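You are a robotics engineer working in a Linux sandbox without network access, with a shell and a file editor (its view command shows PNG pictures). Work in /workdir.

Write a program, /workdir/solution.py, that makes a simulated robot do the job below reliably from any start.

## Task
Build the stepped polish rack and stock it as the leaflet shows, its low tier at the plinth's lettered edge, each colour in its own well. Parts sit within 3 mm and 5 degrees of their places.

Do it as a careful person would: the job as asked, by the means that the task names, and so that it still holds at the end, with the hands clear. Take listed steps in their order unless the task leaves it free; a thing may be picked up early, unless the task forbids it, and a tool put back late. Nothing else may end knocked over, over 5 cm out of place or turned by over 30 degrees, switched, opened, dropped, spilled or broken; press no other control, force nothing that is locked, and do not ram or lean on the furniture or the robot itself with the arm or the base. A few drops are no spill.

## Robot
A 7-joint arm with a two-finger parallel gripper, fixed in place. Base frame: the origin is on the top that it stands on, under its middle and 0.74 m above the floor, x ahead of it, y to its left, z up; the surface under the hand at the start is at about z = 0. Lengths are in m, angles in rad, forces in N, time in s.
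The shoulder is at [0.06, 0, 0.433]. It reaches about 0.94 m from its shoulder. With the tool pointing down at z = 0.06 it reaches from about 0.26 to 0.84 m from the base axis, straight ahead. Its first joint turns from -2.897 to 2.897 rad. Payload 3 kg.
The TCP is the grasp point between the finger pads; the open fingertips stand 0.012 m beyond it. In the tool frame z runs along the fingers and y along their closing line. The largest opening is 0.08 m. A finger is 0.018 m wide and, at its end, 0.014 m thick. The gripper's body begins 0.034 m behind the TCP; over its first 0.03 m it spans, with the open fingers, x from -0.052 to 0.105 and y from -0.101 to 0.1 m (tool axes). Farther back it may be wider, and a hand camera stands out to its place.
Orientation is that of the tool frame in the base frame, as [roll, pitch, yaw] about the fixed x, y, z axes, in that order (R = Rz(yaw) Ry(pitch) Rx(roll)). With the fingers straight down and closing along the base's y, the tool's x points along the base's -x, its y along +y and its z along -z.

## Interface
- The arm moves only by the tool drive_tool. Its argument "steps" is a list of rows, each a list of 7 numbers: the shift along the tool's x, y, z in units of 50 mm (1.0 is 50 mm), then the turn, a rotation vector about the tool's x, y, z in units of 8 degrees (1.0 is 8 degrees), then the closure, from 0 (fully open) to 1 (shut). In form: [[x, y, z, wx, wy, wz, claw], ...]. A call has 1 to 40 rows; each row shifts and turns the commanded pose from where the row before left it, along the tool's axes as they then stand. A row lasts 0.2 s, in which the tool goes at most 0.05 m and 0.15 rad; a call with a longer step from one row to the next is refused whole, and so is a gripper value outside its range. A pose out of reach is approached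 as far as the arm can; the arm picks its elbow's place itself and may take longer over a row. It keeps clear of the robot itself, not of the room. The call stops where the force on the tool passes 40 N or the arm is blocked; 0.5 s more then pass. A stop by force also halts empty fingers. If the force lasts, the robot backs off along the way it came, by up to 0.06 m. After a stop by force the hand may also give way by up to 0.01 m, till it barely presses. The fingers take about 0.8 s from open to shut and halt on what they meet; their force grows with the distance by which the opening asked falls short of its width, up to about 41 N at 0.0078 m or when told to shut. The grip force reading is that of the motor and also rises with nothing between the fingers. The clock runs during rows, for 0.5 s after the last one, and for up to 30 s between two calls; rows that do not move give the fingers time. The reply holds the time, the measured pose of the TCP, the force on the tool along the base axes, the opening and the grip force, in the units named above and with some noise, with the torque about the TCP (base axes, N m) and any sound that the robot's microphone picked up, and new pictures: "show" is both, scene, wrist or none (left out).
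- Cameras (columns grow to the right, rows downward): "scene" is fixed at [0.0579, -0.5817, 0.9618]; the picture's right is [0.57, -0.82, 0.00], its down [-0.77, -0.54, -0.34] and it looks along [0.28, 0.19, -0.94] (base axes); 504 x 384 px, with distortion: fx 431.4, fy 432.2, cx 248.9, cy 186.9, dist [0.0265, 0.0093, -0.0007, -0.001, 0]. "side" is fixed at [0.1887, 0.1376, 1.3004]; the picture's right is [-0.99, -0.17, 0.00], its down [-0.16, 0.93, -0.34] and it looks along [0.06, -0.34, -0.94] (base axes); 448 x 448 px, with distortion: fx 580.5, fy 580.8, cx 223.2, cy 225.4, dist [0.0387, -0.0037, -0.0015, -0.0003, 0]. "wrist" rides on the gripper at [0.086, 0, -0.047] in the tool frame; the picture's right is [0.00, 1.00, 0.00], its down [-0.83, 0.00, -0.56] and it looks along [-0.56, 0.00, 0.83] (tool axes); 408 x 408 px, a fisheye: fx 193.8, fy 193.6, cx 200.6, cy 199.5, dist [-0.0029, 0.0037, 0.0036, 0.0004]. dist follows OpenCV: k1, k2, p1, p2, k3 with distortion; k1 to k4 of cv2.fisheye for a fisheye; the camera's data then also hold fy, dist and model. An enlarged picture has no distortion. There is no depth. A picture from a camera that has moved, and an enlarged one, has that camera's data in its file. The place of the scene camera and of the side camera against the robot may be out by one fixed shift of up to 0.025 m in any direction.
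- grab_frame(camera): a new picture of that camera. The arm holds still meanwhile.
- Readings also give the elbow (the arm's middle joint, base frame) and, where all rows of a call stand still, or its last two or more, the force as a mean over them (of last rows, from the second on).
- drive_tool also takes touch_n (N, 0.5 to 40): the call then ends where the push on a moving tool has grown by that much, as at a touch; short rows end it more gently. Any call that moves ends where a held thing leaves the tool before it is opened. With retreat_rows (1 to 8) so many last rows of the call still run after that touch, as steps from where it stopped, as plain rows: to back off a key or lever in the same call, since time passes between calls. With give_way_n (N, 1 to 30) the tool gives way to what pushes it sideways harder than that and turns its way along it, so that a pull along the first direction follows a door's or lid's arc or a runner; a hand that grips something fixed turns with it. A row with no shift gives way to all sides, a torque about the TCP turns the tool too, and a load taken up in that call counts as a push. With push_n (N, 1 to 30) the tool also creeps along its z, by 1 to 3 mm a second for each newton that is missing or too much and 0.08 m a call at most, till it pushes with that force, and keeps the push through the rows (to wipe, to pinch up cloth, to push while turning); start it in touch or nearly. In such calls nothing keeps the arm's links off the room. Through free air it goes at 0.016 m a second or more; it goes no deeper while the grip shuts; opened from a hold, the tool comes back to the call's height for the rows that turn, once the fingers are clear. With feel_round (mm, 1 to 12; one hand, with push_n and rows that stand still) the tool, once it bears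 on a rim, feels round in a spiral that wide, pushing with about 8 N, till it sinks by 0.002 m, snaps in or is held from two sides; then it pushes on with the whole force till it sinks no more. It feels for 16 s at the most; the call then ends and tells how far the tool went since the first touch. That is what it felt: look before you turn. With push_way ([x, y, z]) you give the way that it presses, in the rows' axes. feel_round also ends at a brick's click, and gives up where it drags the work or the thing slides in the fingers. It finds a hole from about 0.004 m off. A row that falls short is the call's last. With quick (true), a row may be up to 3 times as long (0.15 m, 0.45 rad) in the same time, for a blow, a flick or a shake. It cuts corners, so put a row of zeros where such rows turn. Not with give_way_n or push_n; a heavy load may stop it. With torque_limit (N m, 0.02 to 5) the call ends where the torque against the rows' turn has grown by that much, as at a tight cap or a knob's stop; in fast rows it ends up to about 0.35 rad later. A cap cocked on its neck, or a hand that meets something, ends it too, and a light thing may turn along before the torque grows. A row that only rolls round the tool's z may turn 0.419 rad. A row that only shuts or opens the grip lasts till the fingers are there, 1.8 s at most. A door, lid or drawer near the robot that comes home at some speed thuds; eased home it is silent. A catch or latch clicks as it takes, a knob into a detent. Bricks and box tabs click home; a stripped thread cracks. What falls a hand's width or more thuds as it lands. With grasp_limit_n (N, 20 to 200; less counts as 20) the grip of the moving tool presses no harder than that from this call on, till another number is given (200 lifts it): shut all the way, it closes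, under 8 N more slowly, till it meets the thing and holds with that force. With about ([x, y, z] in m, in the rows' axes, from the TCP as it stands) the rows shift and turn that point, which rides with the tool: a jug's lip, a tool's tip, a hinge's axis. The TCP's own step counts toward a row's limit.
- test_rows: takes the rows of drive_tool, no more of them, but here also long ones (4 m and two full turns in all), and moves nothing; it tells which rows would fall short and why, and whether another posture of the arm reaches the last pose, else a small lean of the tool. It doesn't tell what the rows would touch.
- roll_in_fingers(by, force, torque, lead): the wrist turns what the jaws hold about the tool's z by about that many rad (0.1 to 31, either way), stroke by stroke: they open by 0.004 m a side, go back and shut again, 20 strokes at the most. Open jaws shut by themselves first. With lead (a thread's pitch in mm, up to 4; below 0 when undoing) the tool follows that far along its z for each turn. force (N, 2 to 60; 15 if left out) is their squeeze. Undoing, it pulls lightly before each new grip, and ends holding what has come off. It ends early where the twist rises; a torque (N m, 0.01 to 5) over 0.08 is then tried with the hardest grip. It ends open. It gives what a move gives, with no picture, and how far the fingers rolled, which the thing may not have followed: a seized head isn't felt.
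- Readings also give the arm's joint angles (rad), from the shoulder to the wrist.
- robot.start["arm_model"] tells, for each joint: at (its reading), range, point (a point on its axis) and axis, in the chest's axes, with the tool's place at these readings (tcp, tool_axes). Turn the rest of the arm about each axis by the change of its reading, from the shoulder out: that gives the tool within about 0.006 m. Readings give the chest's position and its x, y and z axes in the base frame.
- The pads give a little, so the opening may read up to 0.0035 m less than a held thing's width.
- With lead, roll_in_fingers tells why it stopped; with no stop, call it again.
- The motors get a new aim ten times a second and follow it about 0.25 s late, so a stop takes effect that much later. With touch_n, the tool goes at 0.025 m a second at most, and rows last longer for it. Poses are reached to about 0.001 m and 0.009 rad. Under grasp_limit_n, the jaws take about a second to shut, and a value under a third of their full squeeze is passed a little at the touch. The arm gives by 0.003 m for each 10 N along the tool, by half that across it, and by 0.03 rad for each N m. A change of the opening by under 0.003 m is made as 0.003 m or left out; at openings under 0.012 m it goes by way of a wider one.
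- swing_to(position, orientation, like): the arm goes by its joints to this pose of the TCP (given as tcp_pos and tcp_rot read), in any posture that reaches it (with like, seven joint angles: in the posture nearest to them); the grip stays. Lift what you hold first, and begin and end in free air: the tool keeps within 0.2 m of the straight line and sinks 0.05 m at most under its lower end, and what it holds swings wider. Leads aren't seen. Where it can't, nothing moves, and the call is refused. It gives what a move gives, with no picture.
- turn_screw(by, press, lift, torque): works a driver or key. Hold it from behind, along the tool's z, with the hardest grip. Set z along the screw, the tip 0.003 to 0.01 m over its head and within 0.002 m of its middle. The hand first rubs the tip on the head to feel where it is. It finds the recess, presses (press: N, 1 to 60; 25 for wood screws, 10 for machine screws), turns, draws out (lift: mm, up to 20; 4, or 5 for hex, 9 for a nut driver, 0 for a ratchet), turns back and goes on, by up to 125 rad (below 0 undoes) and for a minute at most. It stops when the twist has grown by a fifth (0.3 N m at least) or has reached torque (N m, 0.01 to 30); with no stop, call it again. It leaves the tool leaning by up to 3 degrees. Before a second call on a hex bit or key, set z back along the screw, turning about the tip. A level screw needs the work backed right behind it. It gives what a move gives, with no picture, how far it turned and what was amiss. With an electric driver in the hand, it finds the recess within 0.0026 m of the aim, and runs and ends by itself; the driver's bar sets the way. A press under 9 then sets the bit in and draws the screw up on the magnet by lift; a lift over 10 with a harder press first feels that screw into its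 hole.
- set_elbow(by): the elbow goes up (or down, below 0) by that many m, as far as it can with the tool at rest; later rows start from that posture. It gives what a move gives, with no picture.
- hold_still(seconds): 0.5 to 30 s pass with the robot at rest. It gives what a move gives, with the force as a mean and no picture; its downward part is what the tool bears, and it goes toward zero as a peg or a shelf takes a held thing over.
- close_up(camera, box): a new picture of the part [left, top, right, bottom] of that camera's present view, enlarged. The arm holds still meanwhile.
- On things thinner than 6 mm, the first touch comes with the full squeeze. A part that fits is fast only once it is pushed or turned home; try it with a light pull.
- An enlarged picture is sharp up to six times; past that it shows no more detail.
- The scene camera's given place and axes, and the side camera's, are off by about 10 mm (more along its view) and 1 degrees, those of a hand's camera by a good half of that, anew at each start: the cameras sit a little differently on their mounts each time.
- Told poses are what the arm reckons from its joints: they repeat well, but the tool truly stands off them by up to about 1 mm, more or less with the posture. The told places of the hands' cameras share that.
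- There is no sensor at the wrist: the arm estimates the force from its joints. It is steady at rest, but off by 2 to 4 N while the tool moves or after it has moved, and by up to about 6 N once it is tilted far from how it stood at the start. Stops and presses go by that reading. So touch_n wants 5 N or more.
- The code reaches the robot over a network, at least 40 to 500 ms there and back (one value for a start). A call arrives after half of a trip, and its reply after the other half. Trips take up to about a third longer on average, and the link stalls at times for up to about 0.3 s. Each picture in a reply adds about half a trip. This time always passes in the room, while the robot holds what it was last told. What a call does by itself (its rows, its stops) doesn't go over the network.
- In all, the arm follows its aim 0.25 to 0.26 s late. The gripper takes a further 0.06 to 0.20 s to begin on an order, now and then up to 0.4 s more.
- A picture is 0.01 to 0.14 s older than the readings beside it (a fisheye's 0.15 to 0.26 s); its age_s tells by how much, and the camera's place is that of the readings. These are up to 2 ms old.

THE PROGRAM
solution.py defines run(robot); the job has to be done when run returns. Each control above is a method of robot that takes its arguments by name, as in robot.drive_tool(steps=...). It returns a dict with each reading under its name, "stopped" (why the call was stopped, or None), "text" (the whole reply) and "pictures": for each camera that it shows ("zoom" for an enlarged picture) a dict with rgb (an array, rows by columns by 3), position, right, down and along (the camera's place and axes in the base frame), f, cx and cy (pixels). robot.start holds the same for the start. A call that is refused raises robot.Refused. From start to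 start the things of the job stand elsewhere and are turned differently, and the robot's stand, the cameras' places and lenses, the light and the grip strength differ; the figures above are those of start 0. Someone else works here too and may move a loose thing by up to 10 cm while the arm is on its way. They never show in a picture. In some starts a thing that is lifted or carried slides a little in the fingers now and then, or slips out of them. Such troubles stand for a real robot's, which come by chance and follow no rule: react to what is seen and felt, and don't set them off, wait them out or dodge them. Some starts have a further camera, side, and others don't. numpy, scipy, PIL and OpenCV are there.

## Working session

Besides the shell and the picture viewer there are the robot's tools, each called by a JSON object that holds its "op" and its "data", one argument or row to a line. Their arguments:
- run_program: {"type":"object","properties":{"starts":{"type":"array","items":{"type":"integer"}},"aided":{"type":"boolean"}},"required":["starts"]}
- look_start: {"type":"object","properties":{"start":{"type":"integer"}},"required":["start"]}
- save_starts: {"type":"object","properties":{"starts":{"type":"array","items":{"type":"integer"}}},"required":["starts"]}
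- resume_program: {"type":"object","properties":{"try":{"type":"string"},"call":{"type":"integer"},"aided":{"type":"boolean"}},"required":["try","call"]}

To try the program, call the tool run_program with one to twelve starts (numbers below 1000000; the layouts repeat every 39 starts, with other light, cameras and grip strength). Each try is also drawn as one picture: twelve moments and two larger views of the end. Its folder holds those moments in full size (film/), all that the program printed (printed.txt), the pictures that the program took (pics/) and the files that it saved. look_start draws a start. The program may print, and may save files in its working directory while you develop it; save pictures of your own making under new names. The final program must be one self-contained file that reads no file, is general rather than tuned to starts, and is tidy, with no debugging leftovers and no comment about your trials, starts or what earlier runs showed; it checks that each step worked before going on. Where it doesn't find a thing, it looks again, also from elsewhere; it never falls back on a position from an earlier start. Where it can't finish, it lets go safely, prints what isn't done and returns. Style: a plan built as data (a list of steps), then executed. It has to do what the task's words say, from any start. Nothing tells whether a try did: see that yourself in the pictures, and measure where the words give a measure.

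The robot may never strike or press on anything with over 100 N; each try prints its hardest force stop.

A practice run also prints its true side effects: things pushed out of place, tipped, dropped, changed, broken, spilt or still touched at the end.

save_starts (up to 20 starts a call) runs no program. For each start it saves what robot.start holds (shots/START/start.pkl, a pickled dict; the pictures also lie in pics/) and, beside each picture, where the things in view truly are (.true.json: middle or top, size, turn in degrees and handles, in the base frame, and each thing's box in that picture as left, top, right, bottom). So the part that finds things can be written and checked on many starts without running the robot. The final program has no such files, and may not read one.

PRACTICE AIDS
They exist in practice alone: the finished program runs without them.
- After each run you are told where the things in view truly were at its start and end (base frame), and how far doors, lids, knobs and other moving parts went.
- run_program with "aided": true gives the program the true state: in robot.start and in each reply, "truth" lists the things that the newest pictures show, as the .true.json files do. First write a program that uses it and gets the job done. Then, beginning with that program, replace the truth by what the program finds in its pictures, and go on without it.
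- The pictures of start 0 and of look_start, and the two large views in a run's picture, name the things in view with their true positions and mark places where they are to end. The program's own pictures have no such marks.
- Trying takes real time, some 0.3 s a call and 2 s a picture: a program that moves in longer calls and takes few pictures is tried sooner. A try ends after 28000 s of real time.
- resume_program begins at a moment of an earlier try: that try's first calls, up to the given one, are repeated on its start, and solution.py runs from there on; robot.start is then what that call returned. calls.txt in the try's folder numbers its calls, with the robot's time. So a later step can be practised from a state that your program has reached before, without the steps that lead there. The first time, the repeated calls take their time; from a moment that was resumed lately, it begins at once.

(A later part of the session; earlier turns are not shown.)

```bash
cd /workdir && cat src/j_scout.py src/f_control.py
```

```text
# ---------------------------------------------------------------- getting about and looking round

LONGEST_SLIDE = 0.022
SLIPS = ([(drop, 0, 0, twist) for twist in (0, -4, 4, -8, 8, -13, 13) for drop in (0, 3, 7, 12, 18, 24)]
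         + [(0, stray, 0, 0) for stray in (-6, 6, -12, 12)] + [(0, 0, roll, 0) for roll in (-5, 5, -10, 10)])


def lettering(plinth, sign, view):
    """How much more upright strokes show in the middle of one of the plinth's long faces than beside it."""
    xs, zs = np.arange(-0.04, 0.04, 0.2 * MM), np.arange(0.005, 0.0145, 0.5 * MM)
    points = carry(plinth.pose, np.stack(np.meshgrid(xs, [sign * PLINTH_Y], zs), -1)[0])
    face = np.log(view.colours(view.pixels(points)).mean(2) + 8)
    strokes = (ndimage.gaussian_filter(face, (1.5, 2)) - ndimage.gaussian_filter(face, (10, 2))) ** 2
    seen = view.sees(points.reshape(-1, 3)).reshape(face.shape).all(1)
    middle, beside = seen & (np.abs(xs) < 0.012), seen & (np.abs(xs) > 0.022)
    return math.sqrt(strokes[middle].mean() / strokes[beside].mean()) if min(middle.sum(), beside.sum()) > 40 else None


class Scout:
    """Takes the hand and its camera about the work place, and keeps the bench's picture of it true."""

    def __init__(self, robot):
        self.arm, self.bench = Arm(robot), Bench()
        self.bench.ground.append(self.arm.pose[:3, 3])
        self.bench.balks = self.arm.balks
        self.step = self.grasp = self.taken = None
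        self.bearings = itertools.cycle(np.array([90, 90, 55, 125]) * DEG)

    def solids(self, slide=0.0):
        """The hand with the part that it holds, and with that part again as it would hang after a slide."""
        held, tool = self.bench.held, self.arm.goal
        if not held:
            return hand(self.arm.opening)
        pose = inverse(self.grasp.pose)
        drop = min(slide, 0.012 - carry(pose, held.shape.corners)[:, 2].min()) * downhill(tool) @ tool[:3, :3]
        return hand(self.arm.opening, (pose, held.shape.solids), *[(shift(*drop) @ pose, held.shape.screens)] * (slide > 0))

    def look(self, points=(), field=0.07):
        """Pictures of the surroundings, in which a held part counts as a screen."""
        held = self.bench.held
        return [view.screened(view.tool @ inverse(self.grasp.pose), held.shape) if held else view for view in self.arm.look(points, field)]

    def travel(self, pose, joints):
        arm, room = self.arm, self.bench.room()
        try:
            up, stops, down = passage(room, self.solids(), arm.goal, arm.joints, pose, joints)
            arm.move(*up)
            for stop in stops[:-1]:
                self.mind_load(room, stop)
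                arm.swing(stop)
            self.mind_load(room, stops[-1], down)
            arm.swing(stops[-1], down[0])
            arm.move(*down, stride=0.015)
        except Hindrance:
            self.bench.balks.append(pose)
            raise

    def mind_load(self, room, joints, onward=()):
        """If a held part that had slid would hit something on the way to a posture and onward, goes as far as is safe
        and makes sure of the grip."""
        passed, sagging = swept(self.arm.joints, joints), self.solids(LONGEST_SLIDE)
        poses = [*forward(passed)[0], *onward] if self.bench.held else []
        narrows = [k for k, pose in enumerate(poses) if k and roominess(room, sagging, pose) < 2 * MM]
        if narrows:
            say("   narrows", narrows[0], len(narrows), len(passed), len(poses))
            if narrows[0] > 2:
                self.arm.swing(passed[:narrows[0] - 1][-1])
            before = min(roominess(room, self.solids(), poses[k]) for k in narrows)
            self.measure_grip()
            if min(roominess(room, self.solids(), poses[k]) for k in narrows) < min(3 * MM, before - 1.5 * MM):
                raise Trouble("the part has slid in the fingers")

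    def measure_grip(self, points=()):
        """Finds how the part sits in the fingers, however it has slid; gives the views, which also cover the points.
        The pads centre the part, so what it seems to lie off their middle goes into the camera's calibration."""
        arm, bench, part, kind = self.arm, self.bench, self.bench.held, self.step.kind
        views = arm.look([*carry(arm.pose @ inverse(self.grasp.pose), kind.marks), *points])
        tool, rolls = views[0].tool, kind is RAILS and self.grasp.rough
        play, loose = np.maximum(kind.play, 3 * rolls), (1, 0, 1, kind is RAILS, 1, rolls)
        jaws = Solids([(tool, [slab(0.009, arm.opening / 2, (-0.034, 0.011))])])

        def slip_of(pose):
            return offset(np.eye(4), inverse(tool) @ pose @ self.taken)

        def fitted(pose, reaches):
            body = Body(part.shape if rolls else part.shape.close, tool @ nudge(slip_of(pose) * loose) @ inverse(self.taken))
            fit([Freedom([body], tool, spread((2, 0.7, 2.5), play))], views, bench.bodies, reaches)
            return body

        best, merit = None, -math.inf
        for drop, stray, *angles in SLIPS:
            doubt = 0.004 * drop + 0.015 * abs(stray) + sum((0.2 + 0.005 * abs(angle)) / ease for angle, ease in zip(angles, play) if angle)
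            if 0.9 - doubt > merit:
                slipped = shift(*drop * MM * downhill(tool)) @ tool @ shift(stray * MM) @ turn(np.r_[angles, 0] * DEG)
                body = fitted(slipped @ inverse(self.grasp.pose), (4, 2.5, 1.5, 1))
                doubt += (jaws.gap_to(part.shape.body, body.pose) > 0) + 2 * max(0, 0.55 - body.support)
                best, merit = max((best, merit), (body, body.support - doubt), key=lambda pair: pair[1])
        body = fitted(best.pose, (2.5, 1.5, 1, 0.7))
        aside = slip_of(body.pose)[1]
        arm.mount.pose = shift(x=-aside * (body.support > 0.7)) @ arm.mount.pose
        part.pose, part.support = shift(*-aside * tool[:3, 1]) @ body.pose, body.support
        self.grasp.pose = inverse(part.pose) @ tool
        return views

    def look_from(self, poses, points=(), field=0.07):
        """Pictures from the best of the tool's poses (cost, pose) that the arm can get to."""
        for _ in range(3):
            spot = easiest(self.bench.room(), self.solids(), poses, self.arm.joints)
            if spot is None:
                break
            try:
                self.travel(*spot)
                return self.look(points, field)
            except Hindrance as hindrance:
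                print(f"another viewpoint is needed: {hindrance}")
        return []

    def overlook(self, place):
        """Takes the camera high over a place, or as near to that as the arm comes with ease, and looks down."""
        azimuth, radius = math.atan2(*(place - SHOULDER)[1::-1]), np.linalg.norm((place - SHOULDER)[:2])
        poses = [(15 * abs(out - radius) + abs(swerve), aim(SHOULDER * (1, 1, 0) + out * heading(azimuth + swerve) + 0.32 * EZ, azimuth + math.pi, 20 * DEG))
                 for out in (0.33, 0.38, 0.44, 0.51, 0.58) for swerve in (0, 0.25, -0.25)]
        return self.look_from(poses)

    def peer(self, target, eyes, points=(), field=0.07, screens=()):
        """Looks at a target from the best of the eyes (cost, place) that the camera can get to."""
        return self.look_from(viewpoints(target, eyes, screens), points, field)

    def circle_round(self, place, height, count, points=(), field=0.07):
        """Looks at a place from that many sides, other ones each time, from about that height or more."""
        views = []
        for azimuth in np.arange(count) * 2 * math.pi / count + math.atan2(*(place - SHOULDER)[1::-1]) + next(self.bearings):
            eyes = [(12 * up + abs(swerve) + 20 * (0.08 - out), place * (1, 1, 0) + out * heading(azimuth + swerve) + (height + up) * EZ)
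                    for up in (0, 0.05, 0.11) for swerve in (0, 0.6, -0.6) for out in (0.08, 0.04)]
            views += self.peer(place, eyes, points, field)
        if not views:
            raise Hindrance("the camera gets no view of the place")
        return views

    # ---- the first look round

    def survey(self):
        bench, views, visited = self.bench, [], []
        place, bench.fixtures = bench.ground[0], [UNSEEN]
        while place is not None:
            visited.append(place)
            for view in self.overlook(place):
                views.append(view)
                bench.keep_landmarks()
                bench.add_landmarks(view)
                bench.calibrate(views, self.arm.mount, (12, 12, 8, 6, 4, 3, 2, 1.5, 1))
                bench.discover(views, np.mean(visited, 0), 0.62)
                bench.ground += [b.place for b in bench.bodies if b.shape in (PLINTH, TIER)]
            place = self.next_outlook(visited)
        if not bench.all_of(PLINTH):
            raise Absence("the plinth is not to be seen")
        bench.fixtures = []
        return views

    def next_outlook(self, visited):
        def remoteness(place):
            return min(np.linalg.norm((place - other)[:2]) for other in visited)

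        places = [b.place for b in self.bench.bodies if b.shape is not LEAFLET]
        for group in ([PLINTH], [TIER, SIDE], [RAIL, BOTTLE]):
            known = [b.place for b in self.bench.bodies if b.shape in group]
            if known and remoteness(np.median(known, 0)) > 0.12 and len(visited) < 6:
                self.bench.ground.append(np.median(known, 0))
                return np.median(known, 0)
        if self.bench.missing():
            fan = [SHOULDER * (1, 1, 0) + radius * heading(azimuth * DEG) for radius in (0.33, 0.5) for azimuth in range(-105, 106, 15)]
            fan = [p for p in fan if remoteness(p) > 0.15 and min(np.linalg.norm((p - q)[:2]) for q in places + visited[:1]) < 0.2]
            return min(fan, key=remoteness, default=None) if len(visited) < 9 else None
        return None

    def find_front(self, views):
        """Turns the plinth's axes so that its lettered face is the front."""
        bench = self.bench
        plinth = bench.all_of(PLINTH)[0]
        marks = {}
        for sign in (-1, 1):
            face = carry(plinth.pose, (0, sign * PLINTH_Y, PLINTH_TOP / 2))
            eyes = [(cost + abs(x) * 5, carry(plinth.pose, (x, sign * (PLINTH_Y + out), up))) for x in (0, -0.06, 0.06)
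                    for cost, out, up in ((0, 0.09, 0.17), (0.3, 0.11, 0.22), (0.6, 0.06, 0.16), (1.2, 0.06, 0.21), (2, 0.04, 0.16))]
            near = self.peer(face, eyes, [face], 0.09, [b for b in bench.bodies if b is not plinth])
            if near:
                views += near
                bench.calibrate(views, self.arm.mount, (6, 4, 3, 2, 1.5, 1, 0.7))
                marks[sign] = lettering(plinth, sign, views[-1])
        say("lettering", marks, plinth.support, "missing", [(s.name, c) for s, c in bench.missing()])
        votes = sum(sign * math.log(mark / 1.8) for sign, mark in marks.items() if mark)
        if abs(votes) < 0.2 or plinth.support < 0.5:
            bench.loose = []
            raise Trouble("the plinth's lettering cannot be made out")
        if votes > 0:
            plinth.pose = plinth.pose @ turn(EZ * math.pi)
        bench.keep_landmarks()
        bench.discover(views, plinth.place, 0.62)
        bench.loose.remove(plinth)
        bench.built["plinth"] = plinth
        bench.ground += [point for b in bench.bodies if b.shape is not LEAFLET for point in carry(b.pose, b.shape.corners)]

    # ---- finding things again

    def search_rack(self):
        bench = self.bench
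        views = self.circle_round(bench.built["plinth"].place, 0.38, 3)
        bench.find_rack(views)
        if bench.rack_lost:
            raise Absence("the rack is not to be seen")
        bench.review(views)

    def search(self, step):
        """Looks for a step's part round its last place, however it may lie there, and then everywhere."""
        bench, sort = self.bench, step.sort
        fellows = [b for b in bench.loose + bench.vacated if b.shape is sort[0]] or [bench.built["plinth"]]
        place = bench.last_seen.get(sort, np.mean([b.place for b in fellows], 0)) * (1, 1, 0.5)
        top = max([0.12] + [carry(b.pose, b.shape.corners)[:, 2].max() for b in bench.built.values()])
        views = self.circle_round(place, top + 0.14, 3)
        if np.linalg.norm((place - bench.built["plinth"].place)[:2]) < 0.2:
            bench.find_rack(views)
            if self.note_seated(step, views):
                return
        bench.review(views)
        bench.discover(views, place, 0.3, sure=0.6)
        if sort in bench.missing():
            guesses = bench.half_seated(step, views) + bench.rummage(views, place, 0.13, sort)
            self.examine(sorted(guesses, key=lambda body: -body.merit), views)
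        if sort in bench.missing():
            known = np.array([b.place for b in bench.bodies + bench.vacated if b.shape is not LEAFLET])
            for spot in (known[known[:, 1].argmin()], bench.built["plinth"].place, known[known[:, 1].argmax()]):
                views += self.overlook(spot)
            bench.review(views)
            bench.discover(views, place, 0.62)
        if sort in bench.missing():
            self.examine(bench.rummage(views, place, 0.3, sort), views)
        if sort in bench.missing():
            raise Absence("the part is not to be seen")

    def examine(self, guesses, views):
        """Takes a closer look at the likeliest guesses, and admits the first that stands it."""
        bench = self.bench
        for _ in range(2):
            say("   guesses", [(np.round(b.place * 1000), round(b.support, 2), round(b.evidence)) for b in guesses[:6]])
            if not guesses or guesses[0].support < 0.35:
                return
            place, shape = guesses[0].place, guesses[0].shape
            alike = [b for b in guesses if np.linalg.norm(b.place - place) < 0.04]
            guesses = [b for b in guesses if b not in alike]
            bench.fixtures.append(alike[0])
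            try:
                near = self.circle_round(place, place[2] + 0.16, 2, [place], 2.2 * np.abs(shape.corners - shape.middle).max())
            finally:
                bench.fixtures.remove(alike[0])
            near, far = ([view.unexplained(bench.bodies) for view in group] for group in (near, views))
            for body in alike[:8]:
                fit([upright(body, 4, 8)], far + near, bench.bodies, (4, 2.5, 1.5, 1, 0.7))
                judge(body, near, bench.bodies + [body])
                body.views = tuple(near)
            best = max(alike[:8], key=lambda body: body.merit)
            say("   examined", best.place * 1000, best.pose[2, :3], "%.2f %.0f" % (best.support, best.evidence))
            bench.admit(best, views + near, 0.45)
            if best in bench.loose:
                return

    def inspect(self):
        """Looks the rack over from its front, and strikes off those of its uppermost parts that are not in their seats."""
        bench, views = self.bench, []
        rack = bench.built["plinth"].pose
        for x in (-0.05, 0.05):
            eyes = [(cost, carry(rack, (x, y, z))) for cost, y, z in ((0, -0.13, 0.27), (0.5, -0.09, 0.29), (1.5, -0.03, 0.31), (3, 0.05, 0.33))]
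            views += self.peer(carry(rack, (0, 0, 0.1)), eyes, [carry(rack, (x, 0, 0.11))], 0.15)
        bench.find_rack(views)
        for step in (step for step in PLAN[::-1] if step.name in bench.built):
            if not any(step.name in other.hosts for other in PLAN if other.name in bench.built) and not self.note_seated(step, views):
                place = bench.built[step.name].place
                if not self.note_seated(step, self.circle_round(place, place[2] + 0.19, 2, [place], 0.16)):
                    bench.lose(bench.built[step.name])
        bench.shaken = False

    def note_seated(self, step, views):
        """Counts a step as done if the views show its part in its seat; gives the part as they show it."""
        part = None if self.bench.rack_lost else self.bench.seated(step, views)
        if part:
            self.bench.built[step.name] = Body(part.shape, self.bench.seat(step), part.colour)
        return part


# ---------------------------------------------------------------- commanding the robot

WIDEST = 0.08


class Trouble(Exception):
    """Something did not go as planned; the step that met it is tried again."""
    weight = 1


class Absence(Trouble):
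    """A thing was not found in a thorough search."""
    weight = 3


class Impasse(Trouble):
    """There is no way to go on with a step as things stand."""
    weight = 6


class Hindrance(Trouble):
    """The arm did not get to where it was sent."""


class Arm:
    """The robot's controls in terms of poses, with its latest readings and the poses that it has balked at."""

    def __init__(self, robot):
        self.robot = robot
        self.mount = Body(None, np.eye(4))
        self.claw, self.holding, self.balks = 0.0, None, []
        self._note(robot.start, None)

    def _call(self, control, **arguments):
        try:
            return getattr(self.robot, control)(**arguments)
        except self.robot.Refused as refusal:
            raise Hindrance(f"the robot refuses: {refusal}") from refusal

    def _note(self, reply, goal):
        self.pose = shift(*reply["tcp_pos"])
        self.pose[:3, :3] = Rotation.from_euler("xyz", reply["tcp_rot"]).as_matrix()
        self.joints = np.array(reply["joint angles"], float)
        self.opening = float(reply["gripper_width"])
        self.stopped = reply["stopped"]
        shortfall = np.max(np.array(gap(self.pose, goal)) / (1.5 * MM, 0.015)) if goal is not None else math.inf
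        self.goal = self.pose if self.stopped or shortfall > 1 else goal
        if self.holding is not None and (self.opening < self.holding / 3 or "left the tool" in (self.stopped or "")):
            self.holding = None
            raise Trouble("the part slipped out of the fingers")
        if "blocked" in (self.stopped or "") or (goal is not None and not self.stopped and shortfall > 3):
            self._balk(goal)
        return not self.stopped

    def _balk(self, goal):
        self.balks.append(shift(*0.025 * unit((goal - self.pose)[:3, 3])) @ self.pose)
        raise Hindrance(f"the arm falls short ({self.stopped or 'out of reach'})")

    def swing(self, joints, pose=None, splits=2):
        """Goes by the joints to a posture: in halves if the robot finds no way there, and at last by rows."""
        pose = forward(joints)[0][0] if pose is None else pose
        angles = Rotation.from_matrix(pose[:3, :3]).as_euler("xyz")
        try:
            reply = self._call("swing_to", position=pose[:3, 3].tolist(), orientation=angles.tolist(), like=joints.tolist())
        except Hindrance:
            if splits:
                self.swing((self.joints + joints) / 2, None, splits - 1)
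                self.swing(joints, pose, splits - 1)
            else:
                self.move(*forward(np.linspace(self.joints, joints, 8)[1:-1])[0], pose)
        else:
            if not self._note(reply, pose):
                self._balk(pose)

    def drive(self, *route, stride=0.025, **options):
        """Moves straight from pose to pose; tells whether the tool got through without a stop."""
        poses = [self.goal]
        for pose in route:
            if max(gap(poses[-1], pose)) > 0.02 * MM:
                poses += between(poses[-1], pose, stride, 4 * stride)
        rows = [offset(a, b) / np.repeat([0.05, 8 * DEG], 3) for a, b in zip(poses, poses[1:])]
        for first in range(0, len(rows), 40):
            steps = [row.tolist() + [self.claw] for row in rows[first:first + 40]]
            if not self._note(self._call("drive_tool", steps=steps, **options), poses[first + len(steps)]):
                return False
        return True

    def move(self, *route, **options):
        """Like drive, where a stop means trouble."""
        if not self.drive(*route, **options):
            self._balk(route[-1])

    def set_fingers(self, opening):
        claw, self.holding = float(np.clip(1 - opening / WIDEST, 0, 1)), None
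        if claw != self.claw:
            self.claw = claw
            self._note(self._call("drive_tool", steps=[[0.0] * 6 + [claw]]), self.goal)

    def look(self, points=(), field=0.07):
        """A whole picture, then enlarged ones that cover the points with fields about that wide."""
        self._note(self._call("hold_still", seconds=0.5), self.goal)
        whole = View(self._call("grab_frame", camera="wrist")["pictures"]["wrist"], self.opening, self.mount)
        return [whole] + self.zoom(whole, points, field)

    def zoom(self, whole, points, field=0.07):
        views = []
        for point in points:
            pixel = whole.pixels(point)
            if whole.framed(pixel, 10) and not any(view.framed(view.pixels(point), 70) for view in views):
                half = np.clip(whole.focal[0] * field / 2 / np.linalg.norm(point - whole.pose[:3, 3]), 30, 75)
                centre = np.clip(pixel, half, whole.size - half)
                reply = self._call("close_up", camera="wrist", box=[int(v) for v in np.r_[centre - half, centre + half]])
                views.append(View(reply["pictures"]["zoom"], self.opening, self.mount))
        return views
```

```bash
cd /workdir && cat src/g_plan.py; grep -v "^   " runs/038_start166/log.txt | tail -5; cat runs/038_start166/printed.txt | tail -20; cat dev/t48.py; cat dev/st.py; cat dev/show.py
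```

```text
# ---------------------------------------------------------------- ways to hold the parts

@dataclass(eq=False)
class Grasp:
    """The tool's pose in a part's axes, the width it holds, the opening it comes with, what speaks against it, whether
    it is too rough to fit the part with, how far short it may be taken, and the pose that it settles into once the
    part is lifted, if that is another."""
    pose: np.ndarray
    width: float
    opening: float
    cost: float
    rough: bool = False
    spare: float = 4.5 * MM
    settles: np.ndarray = None

    @property
    def settled(self):
        return self if self.settles is None else replace(self, pose=self.settles, settles=None)


@dataclass(eq=False)
class Pinch:
    """Points by which a part can be pinched however it lies: the direction across the part there (along it if it is
    round), its width, and how far past such a point the fingertips should reach and have to."""
    points: list
    axis: np.ndarray
    width: float
    bites: tuple
    round: bool = False


@dataclass(eq=False)
class Kind:
    """How one kind of part is handled: its usual grasps, its pinches, the turns that leave it alike, the ways to set it
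    down in groups that are each a move further from being fitted, how deep it goes in, where it waits over its seat,
    its points that are worth a close look, how far (degrees) it tends to turn between the pads, and the leans at which
    it can stay in its seat."""
    shape: Shape
    grasps: list
    pinches: list
    twins: list
    stances: list
    depth: float
    hover: tuple
    marks: list
    play: tuple
    wobble: tuple = (0,)


def spins(count, *rests):
    return [turn(EZ * 2 * math.pi * k / count) @ rest for k in range(count) for rest in rests or [np.eye(4)]]


def leaning(place, azimuth, pitch=0, roll=0):
    return aim(place, azimuth * DEG, pitch * DEG, roll * DEG)


def downhill(tool):
    """The steepest way down in the plane of the pads."""
    return unit(tool[2, 1] * tool[:3, 1] - EZ)


def backed_off(tool, distance=0.032):
    """The tool drawn back as steeply as its pads allow, or along its fingers if these lean far."""
    onward = downhill(tool) if tool[:3, 2] @ downhill(tool) > math.cos(41 * DEG) else tool[:3, 2]
    return shift(*-distance * onward) @ tool


def biting(point, closing, pitch, bite):
    """The tool that closes along a direction and comes down on a point, with its lowest fingertips that far past it."""
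    up = unit(EZ - closing[2] * closing)
    tool = np.eye(4)
    tool[:3, :3] = np.c_[np.cross(up, closing), closing, -up] @ turn(EY * pitch * DEG)[:3, :3]
    tip = 0.012 * tool[:3, 2]
    return shift(*point - tip + (tip @ up - (carry(tool, fingertips(0)) @ up).min() - bite) * up) @ tool


def improvised(kind, pose):
    """Grasps made up for a part as it lies."""
    own, floor = Solids([(pose, kind.shape.solids)]), kind.shape.underside(pose) - 0.3 * MM
    for pinch in kind.pinches:
        axis, opening, (ample, least) = pose[:3, :3] @ pinch.axis, min(pinch.width + 0.011, WIDEST), np.array(pinch.bites) * MM
        bare = hand(opening)
        closings = [turn(axis * roll * DEG)[:3, :3] @ unit(np.cross(EZ, axis)) for roll in (0, 12, -12, 24, -24)] if pinch.round else [axis]
        closings = [sign * c for c in closings for sign in (1, -1) if abs(axis[2] if pinch.round else c[2]) < 0.7]
        for point, closing, pitch in itertools.product(carry(pose, pinch.points), closings, (0, 14, -14, 29, -28, -33, 37, 45)):
            lowest = carry(biting(point, closing, pitch, 0), fingertips(opening))[:, 2].min()
            deepest = min(ample, (lowest - floor) / math.sqrt(1 - closing[2] ** 2))
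            for bite in np.arange(deepest, least, -max(1.5 * MM, (ample - least) / 3)):
                tool = biting(point, closing, pitch, bite)
                lever = np.linalg.norm((point - carry(pose, kind.shape.middle))[:2])
                cost = 9 + (pitch / 30) ** 2 + 8 * closing[2] ** 2 + 20 * lever + 4 * ((ample - bite) / (ample - least)) ** 2
                if all(own.gap_to(bare, backed_off(tool, distance)) > 0.5 * MM for distance in (0, 0.008)):
                    yield Grasp(inverse(pose) @ tool, pinch.width, opening, cost, kind is not SIDES, bite - least)


def side_grasps():
    return [Grasp(leaning((0, 0.034, 0.088), azimuth, pitch), 2 * SIDE_HALF, 0.024, cost + (pitch / 25) ** 2)
            for azimuth, cost in ((-90, 0), (90, 1.5)) for pitch in (0, 10, -10, 20, -20, 30, -30)]


def tier_grasps():
    across = [Grasp(biting(x * MM * EX, closing, pitch, -MM), 2 * TIER_Y, 0.053, (x / 30) ** 2 + (pitch / 15) ** 2)
              for x in (0, 20, -20, 40, -40) for closing in (-EY, EY) for pitch in (0, 12, -12, 25)]
    by_wells = [Grasp(leaning((0, WELL_Y, TIER_TOP - (8.5 - abs(pitch) / 8) * MM), azimuth, pitch) @ shift(z=-0.012),
                      0.067, 0.076, 4 + (pitch / 30) ** 2, abs(pitch) > 10)
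                for azimuth in (-90, 90) for pitch in (0, 8, -8, -15, -20, -25, -30)]
    return across + by_wells


def rail_grasps():
    """A rail that is taken aslant turns nearly into line with the pads. The foot of its near leg shows well only if
    the camera looks at it from the side."""
    def pose(x, pitch, roll, reach):
        return leaning((x * MM, 0, BAR_HEIGHT), 0, pitch, roll) @ shift(z=-reach * MM)

    def cost(x, pitch, roll, reach):
        eye = carry(pose(x, pitch, 0, reach), MOUNT[:3, 3])
        steepness = max(0, 1 - math.atan2(eye[0] - LEG_X, eye[2]) / (24 * DEG))
        return (x / 30) ** 2 + min(6, 8 * steepness ** 2) + (pitch / 8) ** 2 + (roll / 5) ** 2 + ((reach + 3) / 4.5) ** 2

    return [Grasp(pose(x, pitch, roll, reach), 2 * BAR_RADIUS, 0.014, cost(x, pitch, roll, reach), spare=min(4.5, 9.5 - reach) * MM,
                  settles=pose(x, pitch, 1.5 * np.sign(roll), reach))
            for x in range(-30, 46, 15) for pitch in (0, 12, -12) for roll in (0, 5, -5, 10, -10) for reach in (-3, 0, 7.5)]


def bottle_grasps():
    return [Grasp(leaning((0, 0, 0.057), 0, pitch), 2 * CAP_RADIUS, 0.025, (pitch / 30) ** 2, pitch < -12) for pitch in (0, 15, -10, 30, -25)]


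SIDES = Kind(
    SIDE, side_grasps(),
    [Pinch([(0, y * MM, z * MM) for y, z in ((45, 90), (0, 55), (-55, 20), (10, 14), (60, 40))], EX, 2 * SIDE_HALF, (14, 0)),
     Pinch([(0, STEP_RUN, 0.085)], EY, STEP_RUN, (4.7, 0)),
     Pinch([(0, y, STEP_TOPS[1] / 2) for y in (0.014, -0.014)], EZ, STEP_TOPS[1], (4.7, 0)),
     Pinch([(0, -0.036, STEP_TOPS[0] / 2)], EZ, STEP_TOPS[0], (4.7, 0))],
    spins(1), [spins(4), spins(12, *SIDE.falls)], SLOT_DEPTH, (0.03, 0, 0.025), [pin_foot(0), pin_foot(1)], (0.03, 2.5, 0.1))
TIERS = Kind(
    TIER, tier_grasps(),
    [Pinch([(x * MM, 0, TIER_TOP / 2) for x in (0, 35, -35, 60, -60, 85, -85)], EY, 2 * TIER_Y, (6.5, -3)),
     Pinch([(x * MM, y * MM, TIER_TOP / 2) for x in (23, -23, 80, -80) for y in (10, -10)], EZ, TIER_TOP, (12, -2))],
    spins(1), [spins(2), spins(4, turn(EY * math.pi / 2), turn(-EY * math.pi / 2)), spins(2, *TIER.falls)],
    PIN_HEIGHT, (0, -0.01, 0.04), [(x, 0, TIER_TOP) for x in (-0.075, 0.075)], (0.5, 2.5, 0.5))
RAILS = Kind(
    RAIL, rail_grasps(),
    [Pinch([(x * MM, 0, BAR_HEIGHT) for x in (0, 25, -25, 45, -45)], EX, 2 * BAR_RADIUS, (9, 1.2), True),
     Pinch([(x, 0, z) for x in (-LEG_X, LEG_X) for z in (0.017, 0.019, 0.021)], EX, 2 * BAR_RADIUS, (7, 1.2))],
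    spins(2), [RAIL.settings[:8] + RAIL.settings[-7:]], LEG_DEPTH, (0, 0.01, 0.022), [(x, 0, 0.028) for x in (-LEG_X, LEG_X)], (2.5, 0.7, 0.3), (0, -5, 5))
BOTTLES = Kind(
    BOTTLE, bottle_grasps(),
    [Pinch([(0, 0, 0.05)], EZ, 2 * CAP_RADIUS, (12, 3), True), Pinch([(0, 0, 0.02)], EZ, 2 * BOTTLE_RADIUS, (10, 3), True)],
    spins(24), [spins(1), spins(12, BOTTLE.rests[1])], WELL_DEPTH, (0, 0, 0.038), [(0, 0, 0.03)], (0.3, 0.6, 0.3))


# ---------------------------------------------------------------- the plan

@dataclass(eq=False)
class Step:
    """A part to be fitted. Each mate names a host, a point of the host, and the point of the part that goes there."""
    name: str
    kind: Kind
    mates: list
    colour: str = ""

    @property
    def sort(self):
        return self.kind.shape, self.colour

    @property
    def hosts(self):
        return list(dict.fromkeys(host for host, _, _ in self.mates))

    @property
    def needs(self):
        """The steps that must be done first; among the bottles the order is free."""
        return [step.name for step in PLAN[:PLAN.index(self)] if step.kind is not BOTTLES]


TIER_NAMES = ["low tier", "middle tier", "top tier"]
SIDE_PLACES = {"left side": -SIDE_X, "right side": SIDE_X}
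COLOURS = [["red", "orange", "yellow"], ["green", "teal", "blue"], ["purple", "pink", "black"]]

PLAN = (
    [Step(name, SIDES, [("plinth", (x, y, PLINTH_TOP - SLOT_DEPTH), (0, y, 0)) for y in (-0.06, 0.06)])
     for name, x in SIDE_PLACES.items()]
    + [Step(tier, TIERS, [(side, pin_foot(k), (x, 0, 0)) for side, x in SIDE_PLACES.items()])
       for k, tier in enumerate(TIER_NAMES)]
    + [Step(f"rail of the {tier}", RAILS, [(tier, (x, LEG_Y, TIER_TOP - LEG_DEPTH), (x, 0, 0)) for x in (-LEG_X, LEG_X)])
       for tier in TIER_NAMES]
    + [Step(f"{colour} bottle", BOTTLES, [(tier, (x, WELL_Y, TIER_TOP - WELL_DEPTH), (0, 0, 0))], colour)
       for tier, row in zip(TIER_NAMES, COLOURS) for x, colour in zip((-WELL_X, 0, WELL_X), row)]
)

HOMES = {"plinth": np.zeros(3)}
for planned in PLAN:
    HOMES[planned.name] = np.mean([HOMES[host] + point - np.array(own) for host, point, own in planned.mates], 0)
STEP green bottle #702 t=1138
PRINT green bottle: the part is not to be seen
PRINT Not done: green bottle
goal errors (50, 90, 99 %) [[0.5266943647121388, 0.8844841636617021, 1.4062985119435112], [3.2838397438484455, 5.644297008619571, 7.800055227285939]]
real 1756 s, cpu 417, rss 694 MB, clock 1261, calls 749
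low tier: the part slipped out of the fingers
green bottle: the part slipped out of the fingers
green bottle: the part is not where it was
green bottle: the part is not where it was
green bottle: the part is not to be seen
green bottle: the part is not where it was
green bottle: the part is not where it was
green bottle: the part is not to be seen
green bottle: the part is not to be seen
Not done: green bottle
"""t48.py RUN:STATE ... : replan offline from a saved state"""
from t11 import *
import st
for a in sys.argv[1:]:
    run,n=a.split(':'); B=st.state(run,int(n)).bench
    step=[s for s in PLAN if s.name not in B.built][0]
    for b in B.loose:
        if b.astray and b.shape is TIER and b.pose[2,2]<0 and 'start24' not in run: b.pose=b.pose@TIER.settings[2]
    simulate(a,True,B,[step])
from lab import *
import pickle,wrap as W,_sol
class Stub:
    Refused=Exception
    start=dict(tcp_pos=[.4,0,.3],tcp_rot=[3.14,0,3.14],gripper_width=.08,stopped=None,**{'joint angles':[0,0,0,2.5,0,.6,0]})
def state(run,n): return W.restore(_sol,Stub(),f'/workdir/runs/{run}/state_{n:04d}.pkl')
"""show.py run callnumber[:which] ... : overlay of the last fit that ended with that call"""
from lab import *
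import pickle
SH={s.name:s for s in (PLINTH,SIDE,TIER,RAIL,BOTTLE,LEAFLET,SIDE.holder,RAIL.holder)}
def bodies(l): return [Body(SH[n],p.copy(),c) for n,c,p in l]
_cache={}
def pics(run):
    """call number -> picture file"""
    if run not in _cache:
        fs=[f for f in sorted(glob.glob(f'/workdir/runs/{run}/pics/*.png'),key=lambda f:int(f.split('/')[-1].split('_')[0])) if not f.split('/')[-1].startswith('000_')]
        calls=[l.split() for l in open(f'/workdir/runs/{run}/calls.txt')]
        ns=[int(c[0]) for c in calls if c[3] in('grab_frame','close_up')]
        ns=ns[len(ns)-len(fs):]; first=int(os.environ.get('FIRST',0))
        _cache[run]={n-first:f for n,f in zip(ns,fs)}
    return _cache[run]
def restore(run,F):
    V=[]
    for n,pose,tool,hnd,mp in F['views']:
        v=View(loadpic(pics(run)[n]),.08,Body(None,mp.copy())); v.sag=inverse(v.told)@pose@inverse(mp); v.screens=hnd; v.n=n; V.append(v)
    return V
def fits(run): return pickle.load(open(f'/workdir/runs/{run}/fits.pkl','rb'))
if __name__=='__main__':
    run=sys.argv[1]; ims=[]
    for a in sys.argv[3:]:
        if a[0]=='p':
            ims.append(cv2.resize(cv2.imread(pics(run)[int(a[1:])]),None,fx=2,fy=2,interpolation=cv2.INTER_CUBIC)); continue
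        n,_,who=a.partition(':')
        F=[f for f in fits(run) if f['views'][-1][0]==int(n) and f['who'].startswith(who)][-1]
        B=bodies(F['after']); 
        for v in restore(run,F)[-int(os.environ.get("LAST",4)):]: ims.append(draw(v,B,bodies(F['scene'])))
    mont(ims,'/workdir/view/a.png',int(sys.argv[2]),min(1,1650/816/int(sys.argv[2])))
```

```bash
cd /workdir && sed -n '/STEP green/,$p' runs/038_start166/log.txt | grep -v "review" | cut -c1-200 | head -70; ls runs/038_start166/film | head -20; cat dev/t87.py
```

```text
STEP green bottle #398 t=555
  take #398 t=555 bottle green [429.63 -66.33  42.14] w 15 tool z [ 0.26 -0.   -0.97] at [ 0.  0. 57.] cost 0.2 0.2 [-0.21  0.33  0.02  2.6   0.18  0.46  0.16]
   #400 off goal by 1.2 mm 0.004 rad [-0.87 -0.88  0.07] [-0.19  0.26  0.    2.61  0.16  0.54  0.17]
   fit refitted #404: bottle [ 1.5  0.3  0.3  0.6 -0.4  3.5] 0.59 
   fit refitted #404: bottle [ -0.6   1.4   0.4  -1.5   0.7 -24.8] 0.89 
   confirm [-0.61  1.43  0.41] 0.89 0.95
   fit refitted #403: bottle [-0.1  1.1 -0.1  0.1  0.1 -0.8] 0.62 
   fit refitted #403: bottle [-0.8 -0.2 -0.1 -0.1 -0.1  3.6] 0.31 
   fit refitted #403: bottle [ 1.6  3.1  0.1 -0.1 -0.1 -3.5] 0.58 
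   fit refitted #403: bottle [-0.1  0.6 -0.1  0.1  0.1  6.1] 0.66 
   fit refitted #403: bottle [ 0.8  1.3  0.1 -0.   0.1 -0. ] 0.56 
   fit refitted #403: bottle [ 0.8  0.5 -0.  -0.1  0.  -3.4] 0.56 
   fit refitted #403: bottle [ -0.3  -0.7   0.1   0.1   0.2 -26.2] 0.59 
   fit refitted #403: bottle [ -0.7   1.4  -0.   -0.4   0.6 -51.4] 0.75 
   fit refitted #403: bottle [ 0.   0.1 -0.   0.  -0.1 -0.8] 0.39 
   fit refitted #403: bottle [-0.2  1.   0.  -0.1  0.   1. ] 0.65 
   took w 14.0 F 40.1
   #411 drive_tool t=572 F=[-1.7, 0.4, 0.3] w=0.0 stopped in row 6: the held thing left the tool; the commanded pose is now the me at [0.4296, -0.0645, 0.2045] []
PRINT green bottle: the part slipped out of the fingers
STEP green bottle #411 t=572
   fit refitted #420: bottle [-0.2  1.3 -0.2 -0.2 -0.1  1.2] 0.58 
   fit refitted #420: bottle [-1.6  0.9  0.   0.2 -0.  -6.4] 0.32 
   fit refitted #420: bottle [ 0.4  1.8  0.1  0.1 -0.  -1.1] 0.40 
   fit refitted #420: bottle [-0.   0.6  0.1  0.3  0.1  6.6] 0.52 
   fit refitted #420: bottle [ -0.1   1.9   0.3  -0.   -0.2 -34.3] 0.54 
   fit refitted #420: bottle [ -0.3   1.8  -0.1  -0.2  -0.1 -46.1] 0.65 
   fit refitted #420: bottle [  0.1   1.5   0.    0.1  -0.  -10.2] 0.34 
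   fit refitted #420: bottle [-0.3  2.2  0.3  0.1 -0.1 -5.9] 0.50 
   fit refitted #420: bottle [-0.4  1.   0.  -0.1  0.1  3.3] 0.40 
   fit refitted #420: bottle [-0.5  1.  -0.1 -0.1  0.1  2. ] 0.65 
   TRUTH gel polish [477. -93.  25.] yaw -125.0 tilt 90 [0.008, 0.041] nearest known 3 mm
STEP green bottle #420 t=586
   fit fit_rack #428: plinth [ 0.2 -0.1  0.7 -0.1 -0.1  3.5] 0.53 0.60 0.43 0.55 0.97 0.91 
   rack share 0.76 of 3010
   fit seated #428: bottle [-0.6  0.  -0.4  0.6 -9.8 -0.4] 0.73 
   seated? yellow bottle [-0.53  0.03 -0.35  0.57 -9.82 -0.34] 0.73 328
   fit seated #428: bottle [ 0.   0.4 -0.4 10.2 -1.  -1.1] 0.82 
   seated? orange bottle [ 0.05  0.42 -0.42 10.16 -1.   -1.08] 0.82 428
   fit seated #428: bottle [  0.5   0.3  -0.1   2.7 -20.8  -5.3] 0.73 
   seated? red bottle [  0.58   0.31  -0.12   2.62 -20.78  -5.27] 0.73 360
   fit seated #428: rail [  0.3  -0.1  -0.5 -12.8   0.8  -2.5] 0.92 
   fit seated #428: rail [ 0.2 -0.5 -1.  42.6  0.5 -3.5] 0.95 
   fit seated #428: rail [  0.2   0.3   0.1 -65.3   0.4  -3. ] 0.89 
   seated? rail of the top tier [  0.15  -0.88  -0.91 -44.66   0.37  -3.51] 0.95 219
   fit seated #428: rail [  0.4  -0.5  -1.1 -26.   -8.8  -0.3] 0.86 
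   fit seated #428: rail [ 0.4 -0.7 -1.6 43.6 -8.8 -0.6] 0.90 
   fit seated #428: rail [  0.3  -0.3  -0.7 -93.   -6.4   1. ] 0.83 
   seated? rail of the middle tier [  0.42  -1.11  -1.47 -43.62  -8.83  -0.28] 0.90 532
   fit seated #428: rail [ -0.2   0.5  -0.5   7.2 -19.3  -4.8] 0.80 
   fit seated #428: rail [-0.7 -0.2 -0.5 67.8 -1.9 -3.5] 0.79 
   fit seated #428: rail [-0.8 -0.2 -0.1 -0.2 -2.4 29.1] 0.31 
   seated? rail of the low tier [ -0.17   0.49  -0.52   7.2  -19.34  -4.7 ] 0.80 424
STEP green bottle #428 t=597
  take #428 t=597 bottle green [475.82 -93.52  22.15] w 15 tool z [-0.18 -0.86 -0.47] at [ 1.23  5.81 55.63] cost 3.5 0.5 [-0.24  0.64 -0.    2.12 -0.01  0.91 -2.72]
   fit refitted #435: bottle [ -1.2   1.3   0.   -0.   -0.  -41.4] 0.22 
   fit refitted #435: bottle [ -5.6   2.8   0.7   0.2   0.3 -42.7] 0.29 
   confirm [-5.43  3.16  0.59] 0.29 0.00
PRINT green bottle: the part is not where it was
STEP green bottle #435 t=623
   fit refitted #446: bottle [ 0.1  1.3 -0.1 -0.   0.   0.3] 0.57 
   fit refitted #446: bottle [-1.9  0.2  0.   0.   0.  -1.8] 0.35 
   fit refitted #446: bottle [0.2 1.1 0.1 0.1 0.2 8.1] 0.47 
   fit refitted #446: bottle [ 0.1  1.  -0.2  0.1  0.2  7.4] 0.64 
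   fit refitted #446: bottle [-0.6  1.8  0.2  0.1 -0.   0.6] 0.47 
   fit refitted #446: bottle [ -0.8   1.7  -0.1  -0.   -0.1 -11.7] 0.61 
   fit refitted #446: bottle [-1.1  1.7  0.2 -0.1  0.1 -6.2] 0.50 
   fit refitted #446: bottle [ -1.    1.8   0.1  -0.1   0.2 -37.9] 0.65 
   fit refitted #446: bottle [-0.5  1.6  0.1 -0.1  0.2  2.9] 0.42 
   fit refitted #446: bottle [-0.5  1.4 -0.1  0.   0.3  6.8] 0.66 
   TRUTH gel polish [477. -93.  25.] yaw -125.0 tilt 90 [0.008, 0.041] nearest known 3 mm
00_0s.png
01_81s.png
02_152s.png
03_192s.png
04_240s.png
05_299s.png
06_412s.png
07_511s.png
08_630s.png
09_803s.png
10_1112s.png
11_1261s.png
from show import *
import st
run='038_start166'
d=pickle.load(open(f'/workdir/runs/{run}/state_0411.pkl','rb'))
M=Body(None,d['mount']); white=d['white']
V=[View(loadpic(pics(run)[n]),.0,M) for n in (414,417,420,440,443,446,466,470)]
def hs(v):
    rgb=v.image/white; r,g,b=np.moveaxis(np.log(rgb+.03),-1,0); a,bb=(r-g)/2**.5,(r+g-2*b)/6**.5
    return np.arctan2(bb,a)/DEG,np.hypot(a,bb),(r+g+b)/3
h,s,l=hs(V[0]); print([np.percentile(x[150:200,270:340],[5,50,95]) for x in (h,s,l)])
xs,ys=np.arange(.4,.72,.005),np.arange(-.32,.0,.005)
ims=[]
for z in (0.01,.03,.05,.07,.09,.11):
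    P=np.stack(np.meshgrid(xs,ys,[z],indexing='ij'),-1)[:,:,0]
    ok=np.ones(P.shape[:2],bool); n=np.zeros(P.shape[:2])
    for v in V:
        h,s,l=hs(v); m=((np.abs(h+3)<22)&(s>.25)|(l<-2.2)).astype(np.float32)
        px=v.pixels(P); seen=v.sees(P.reshape(-1,3)).reshape(ok.shape)
        ok&=~seen|(cv2.remap(m,px.astype(np.float32),None,cv2.INTER_LINEAR)>.5); n+=seen
    ok&=n>2; i=np.argwhere(ok)
    print(z,ok.sum()*25,'mm2',len(i) and (xs[i[:,0]].mean().round(3),ys[i[:,1]].mean().round(3)))
```

```bash
cd /workdir/dev && rm -f ../view/a.png; OMP_NUM_THREADS=1 python3 show.py 038_start166 3 p414 p417 p420 p434 p440 p443
```

```text
(no output)
```

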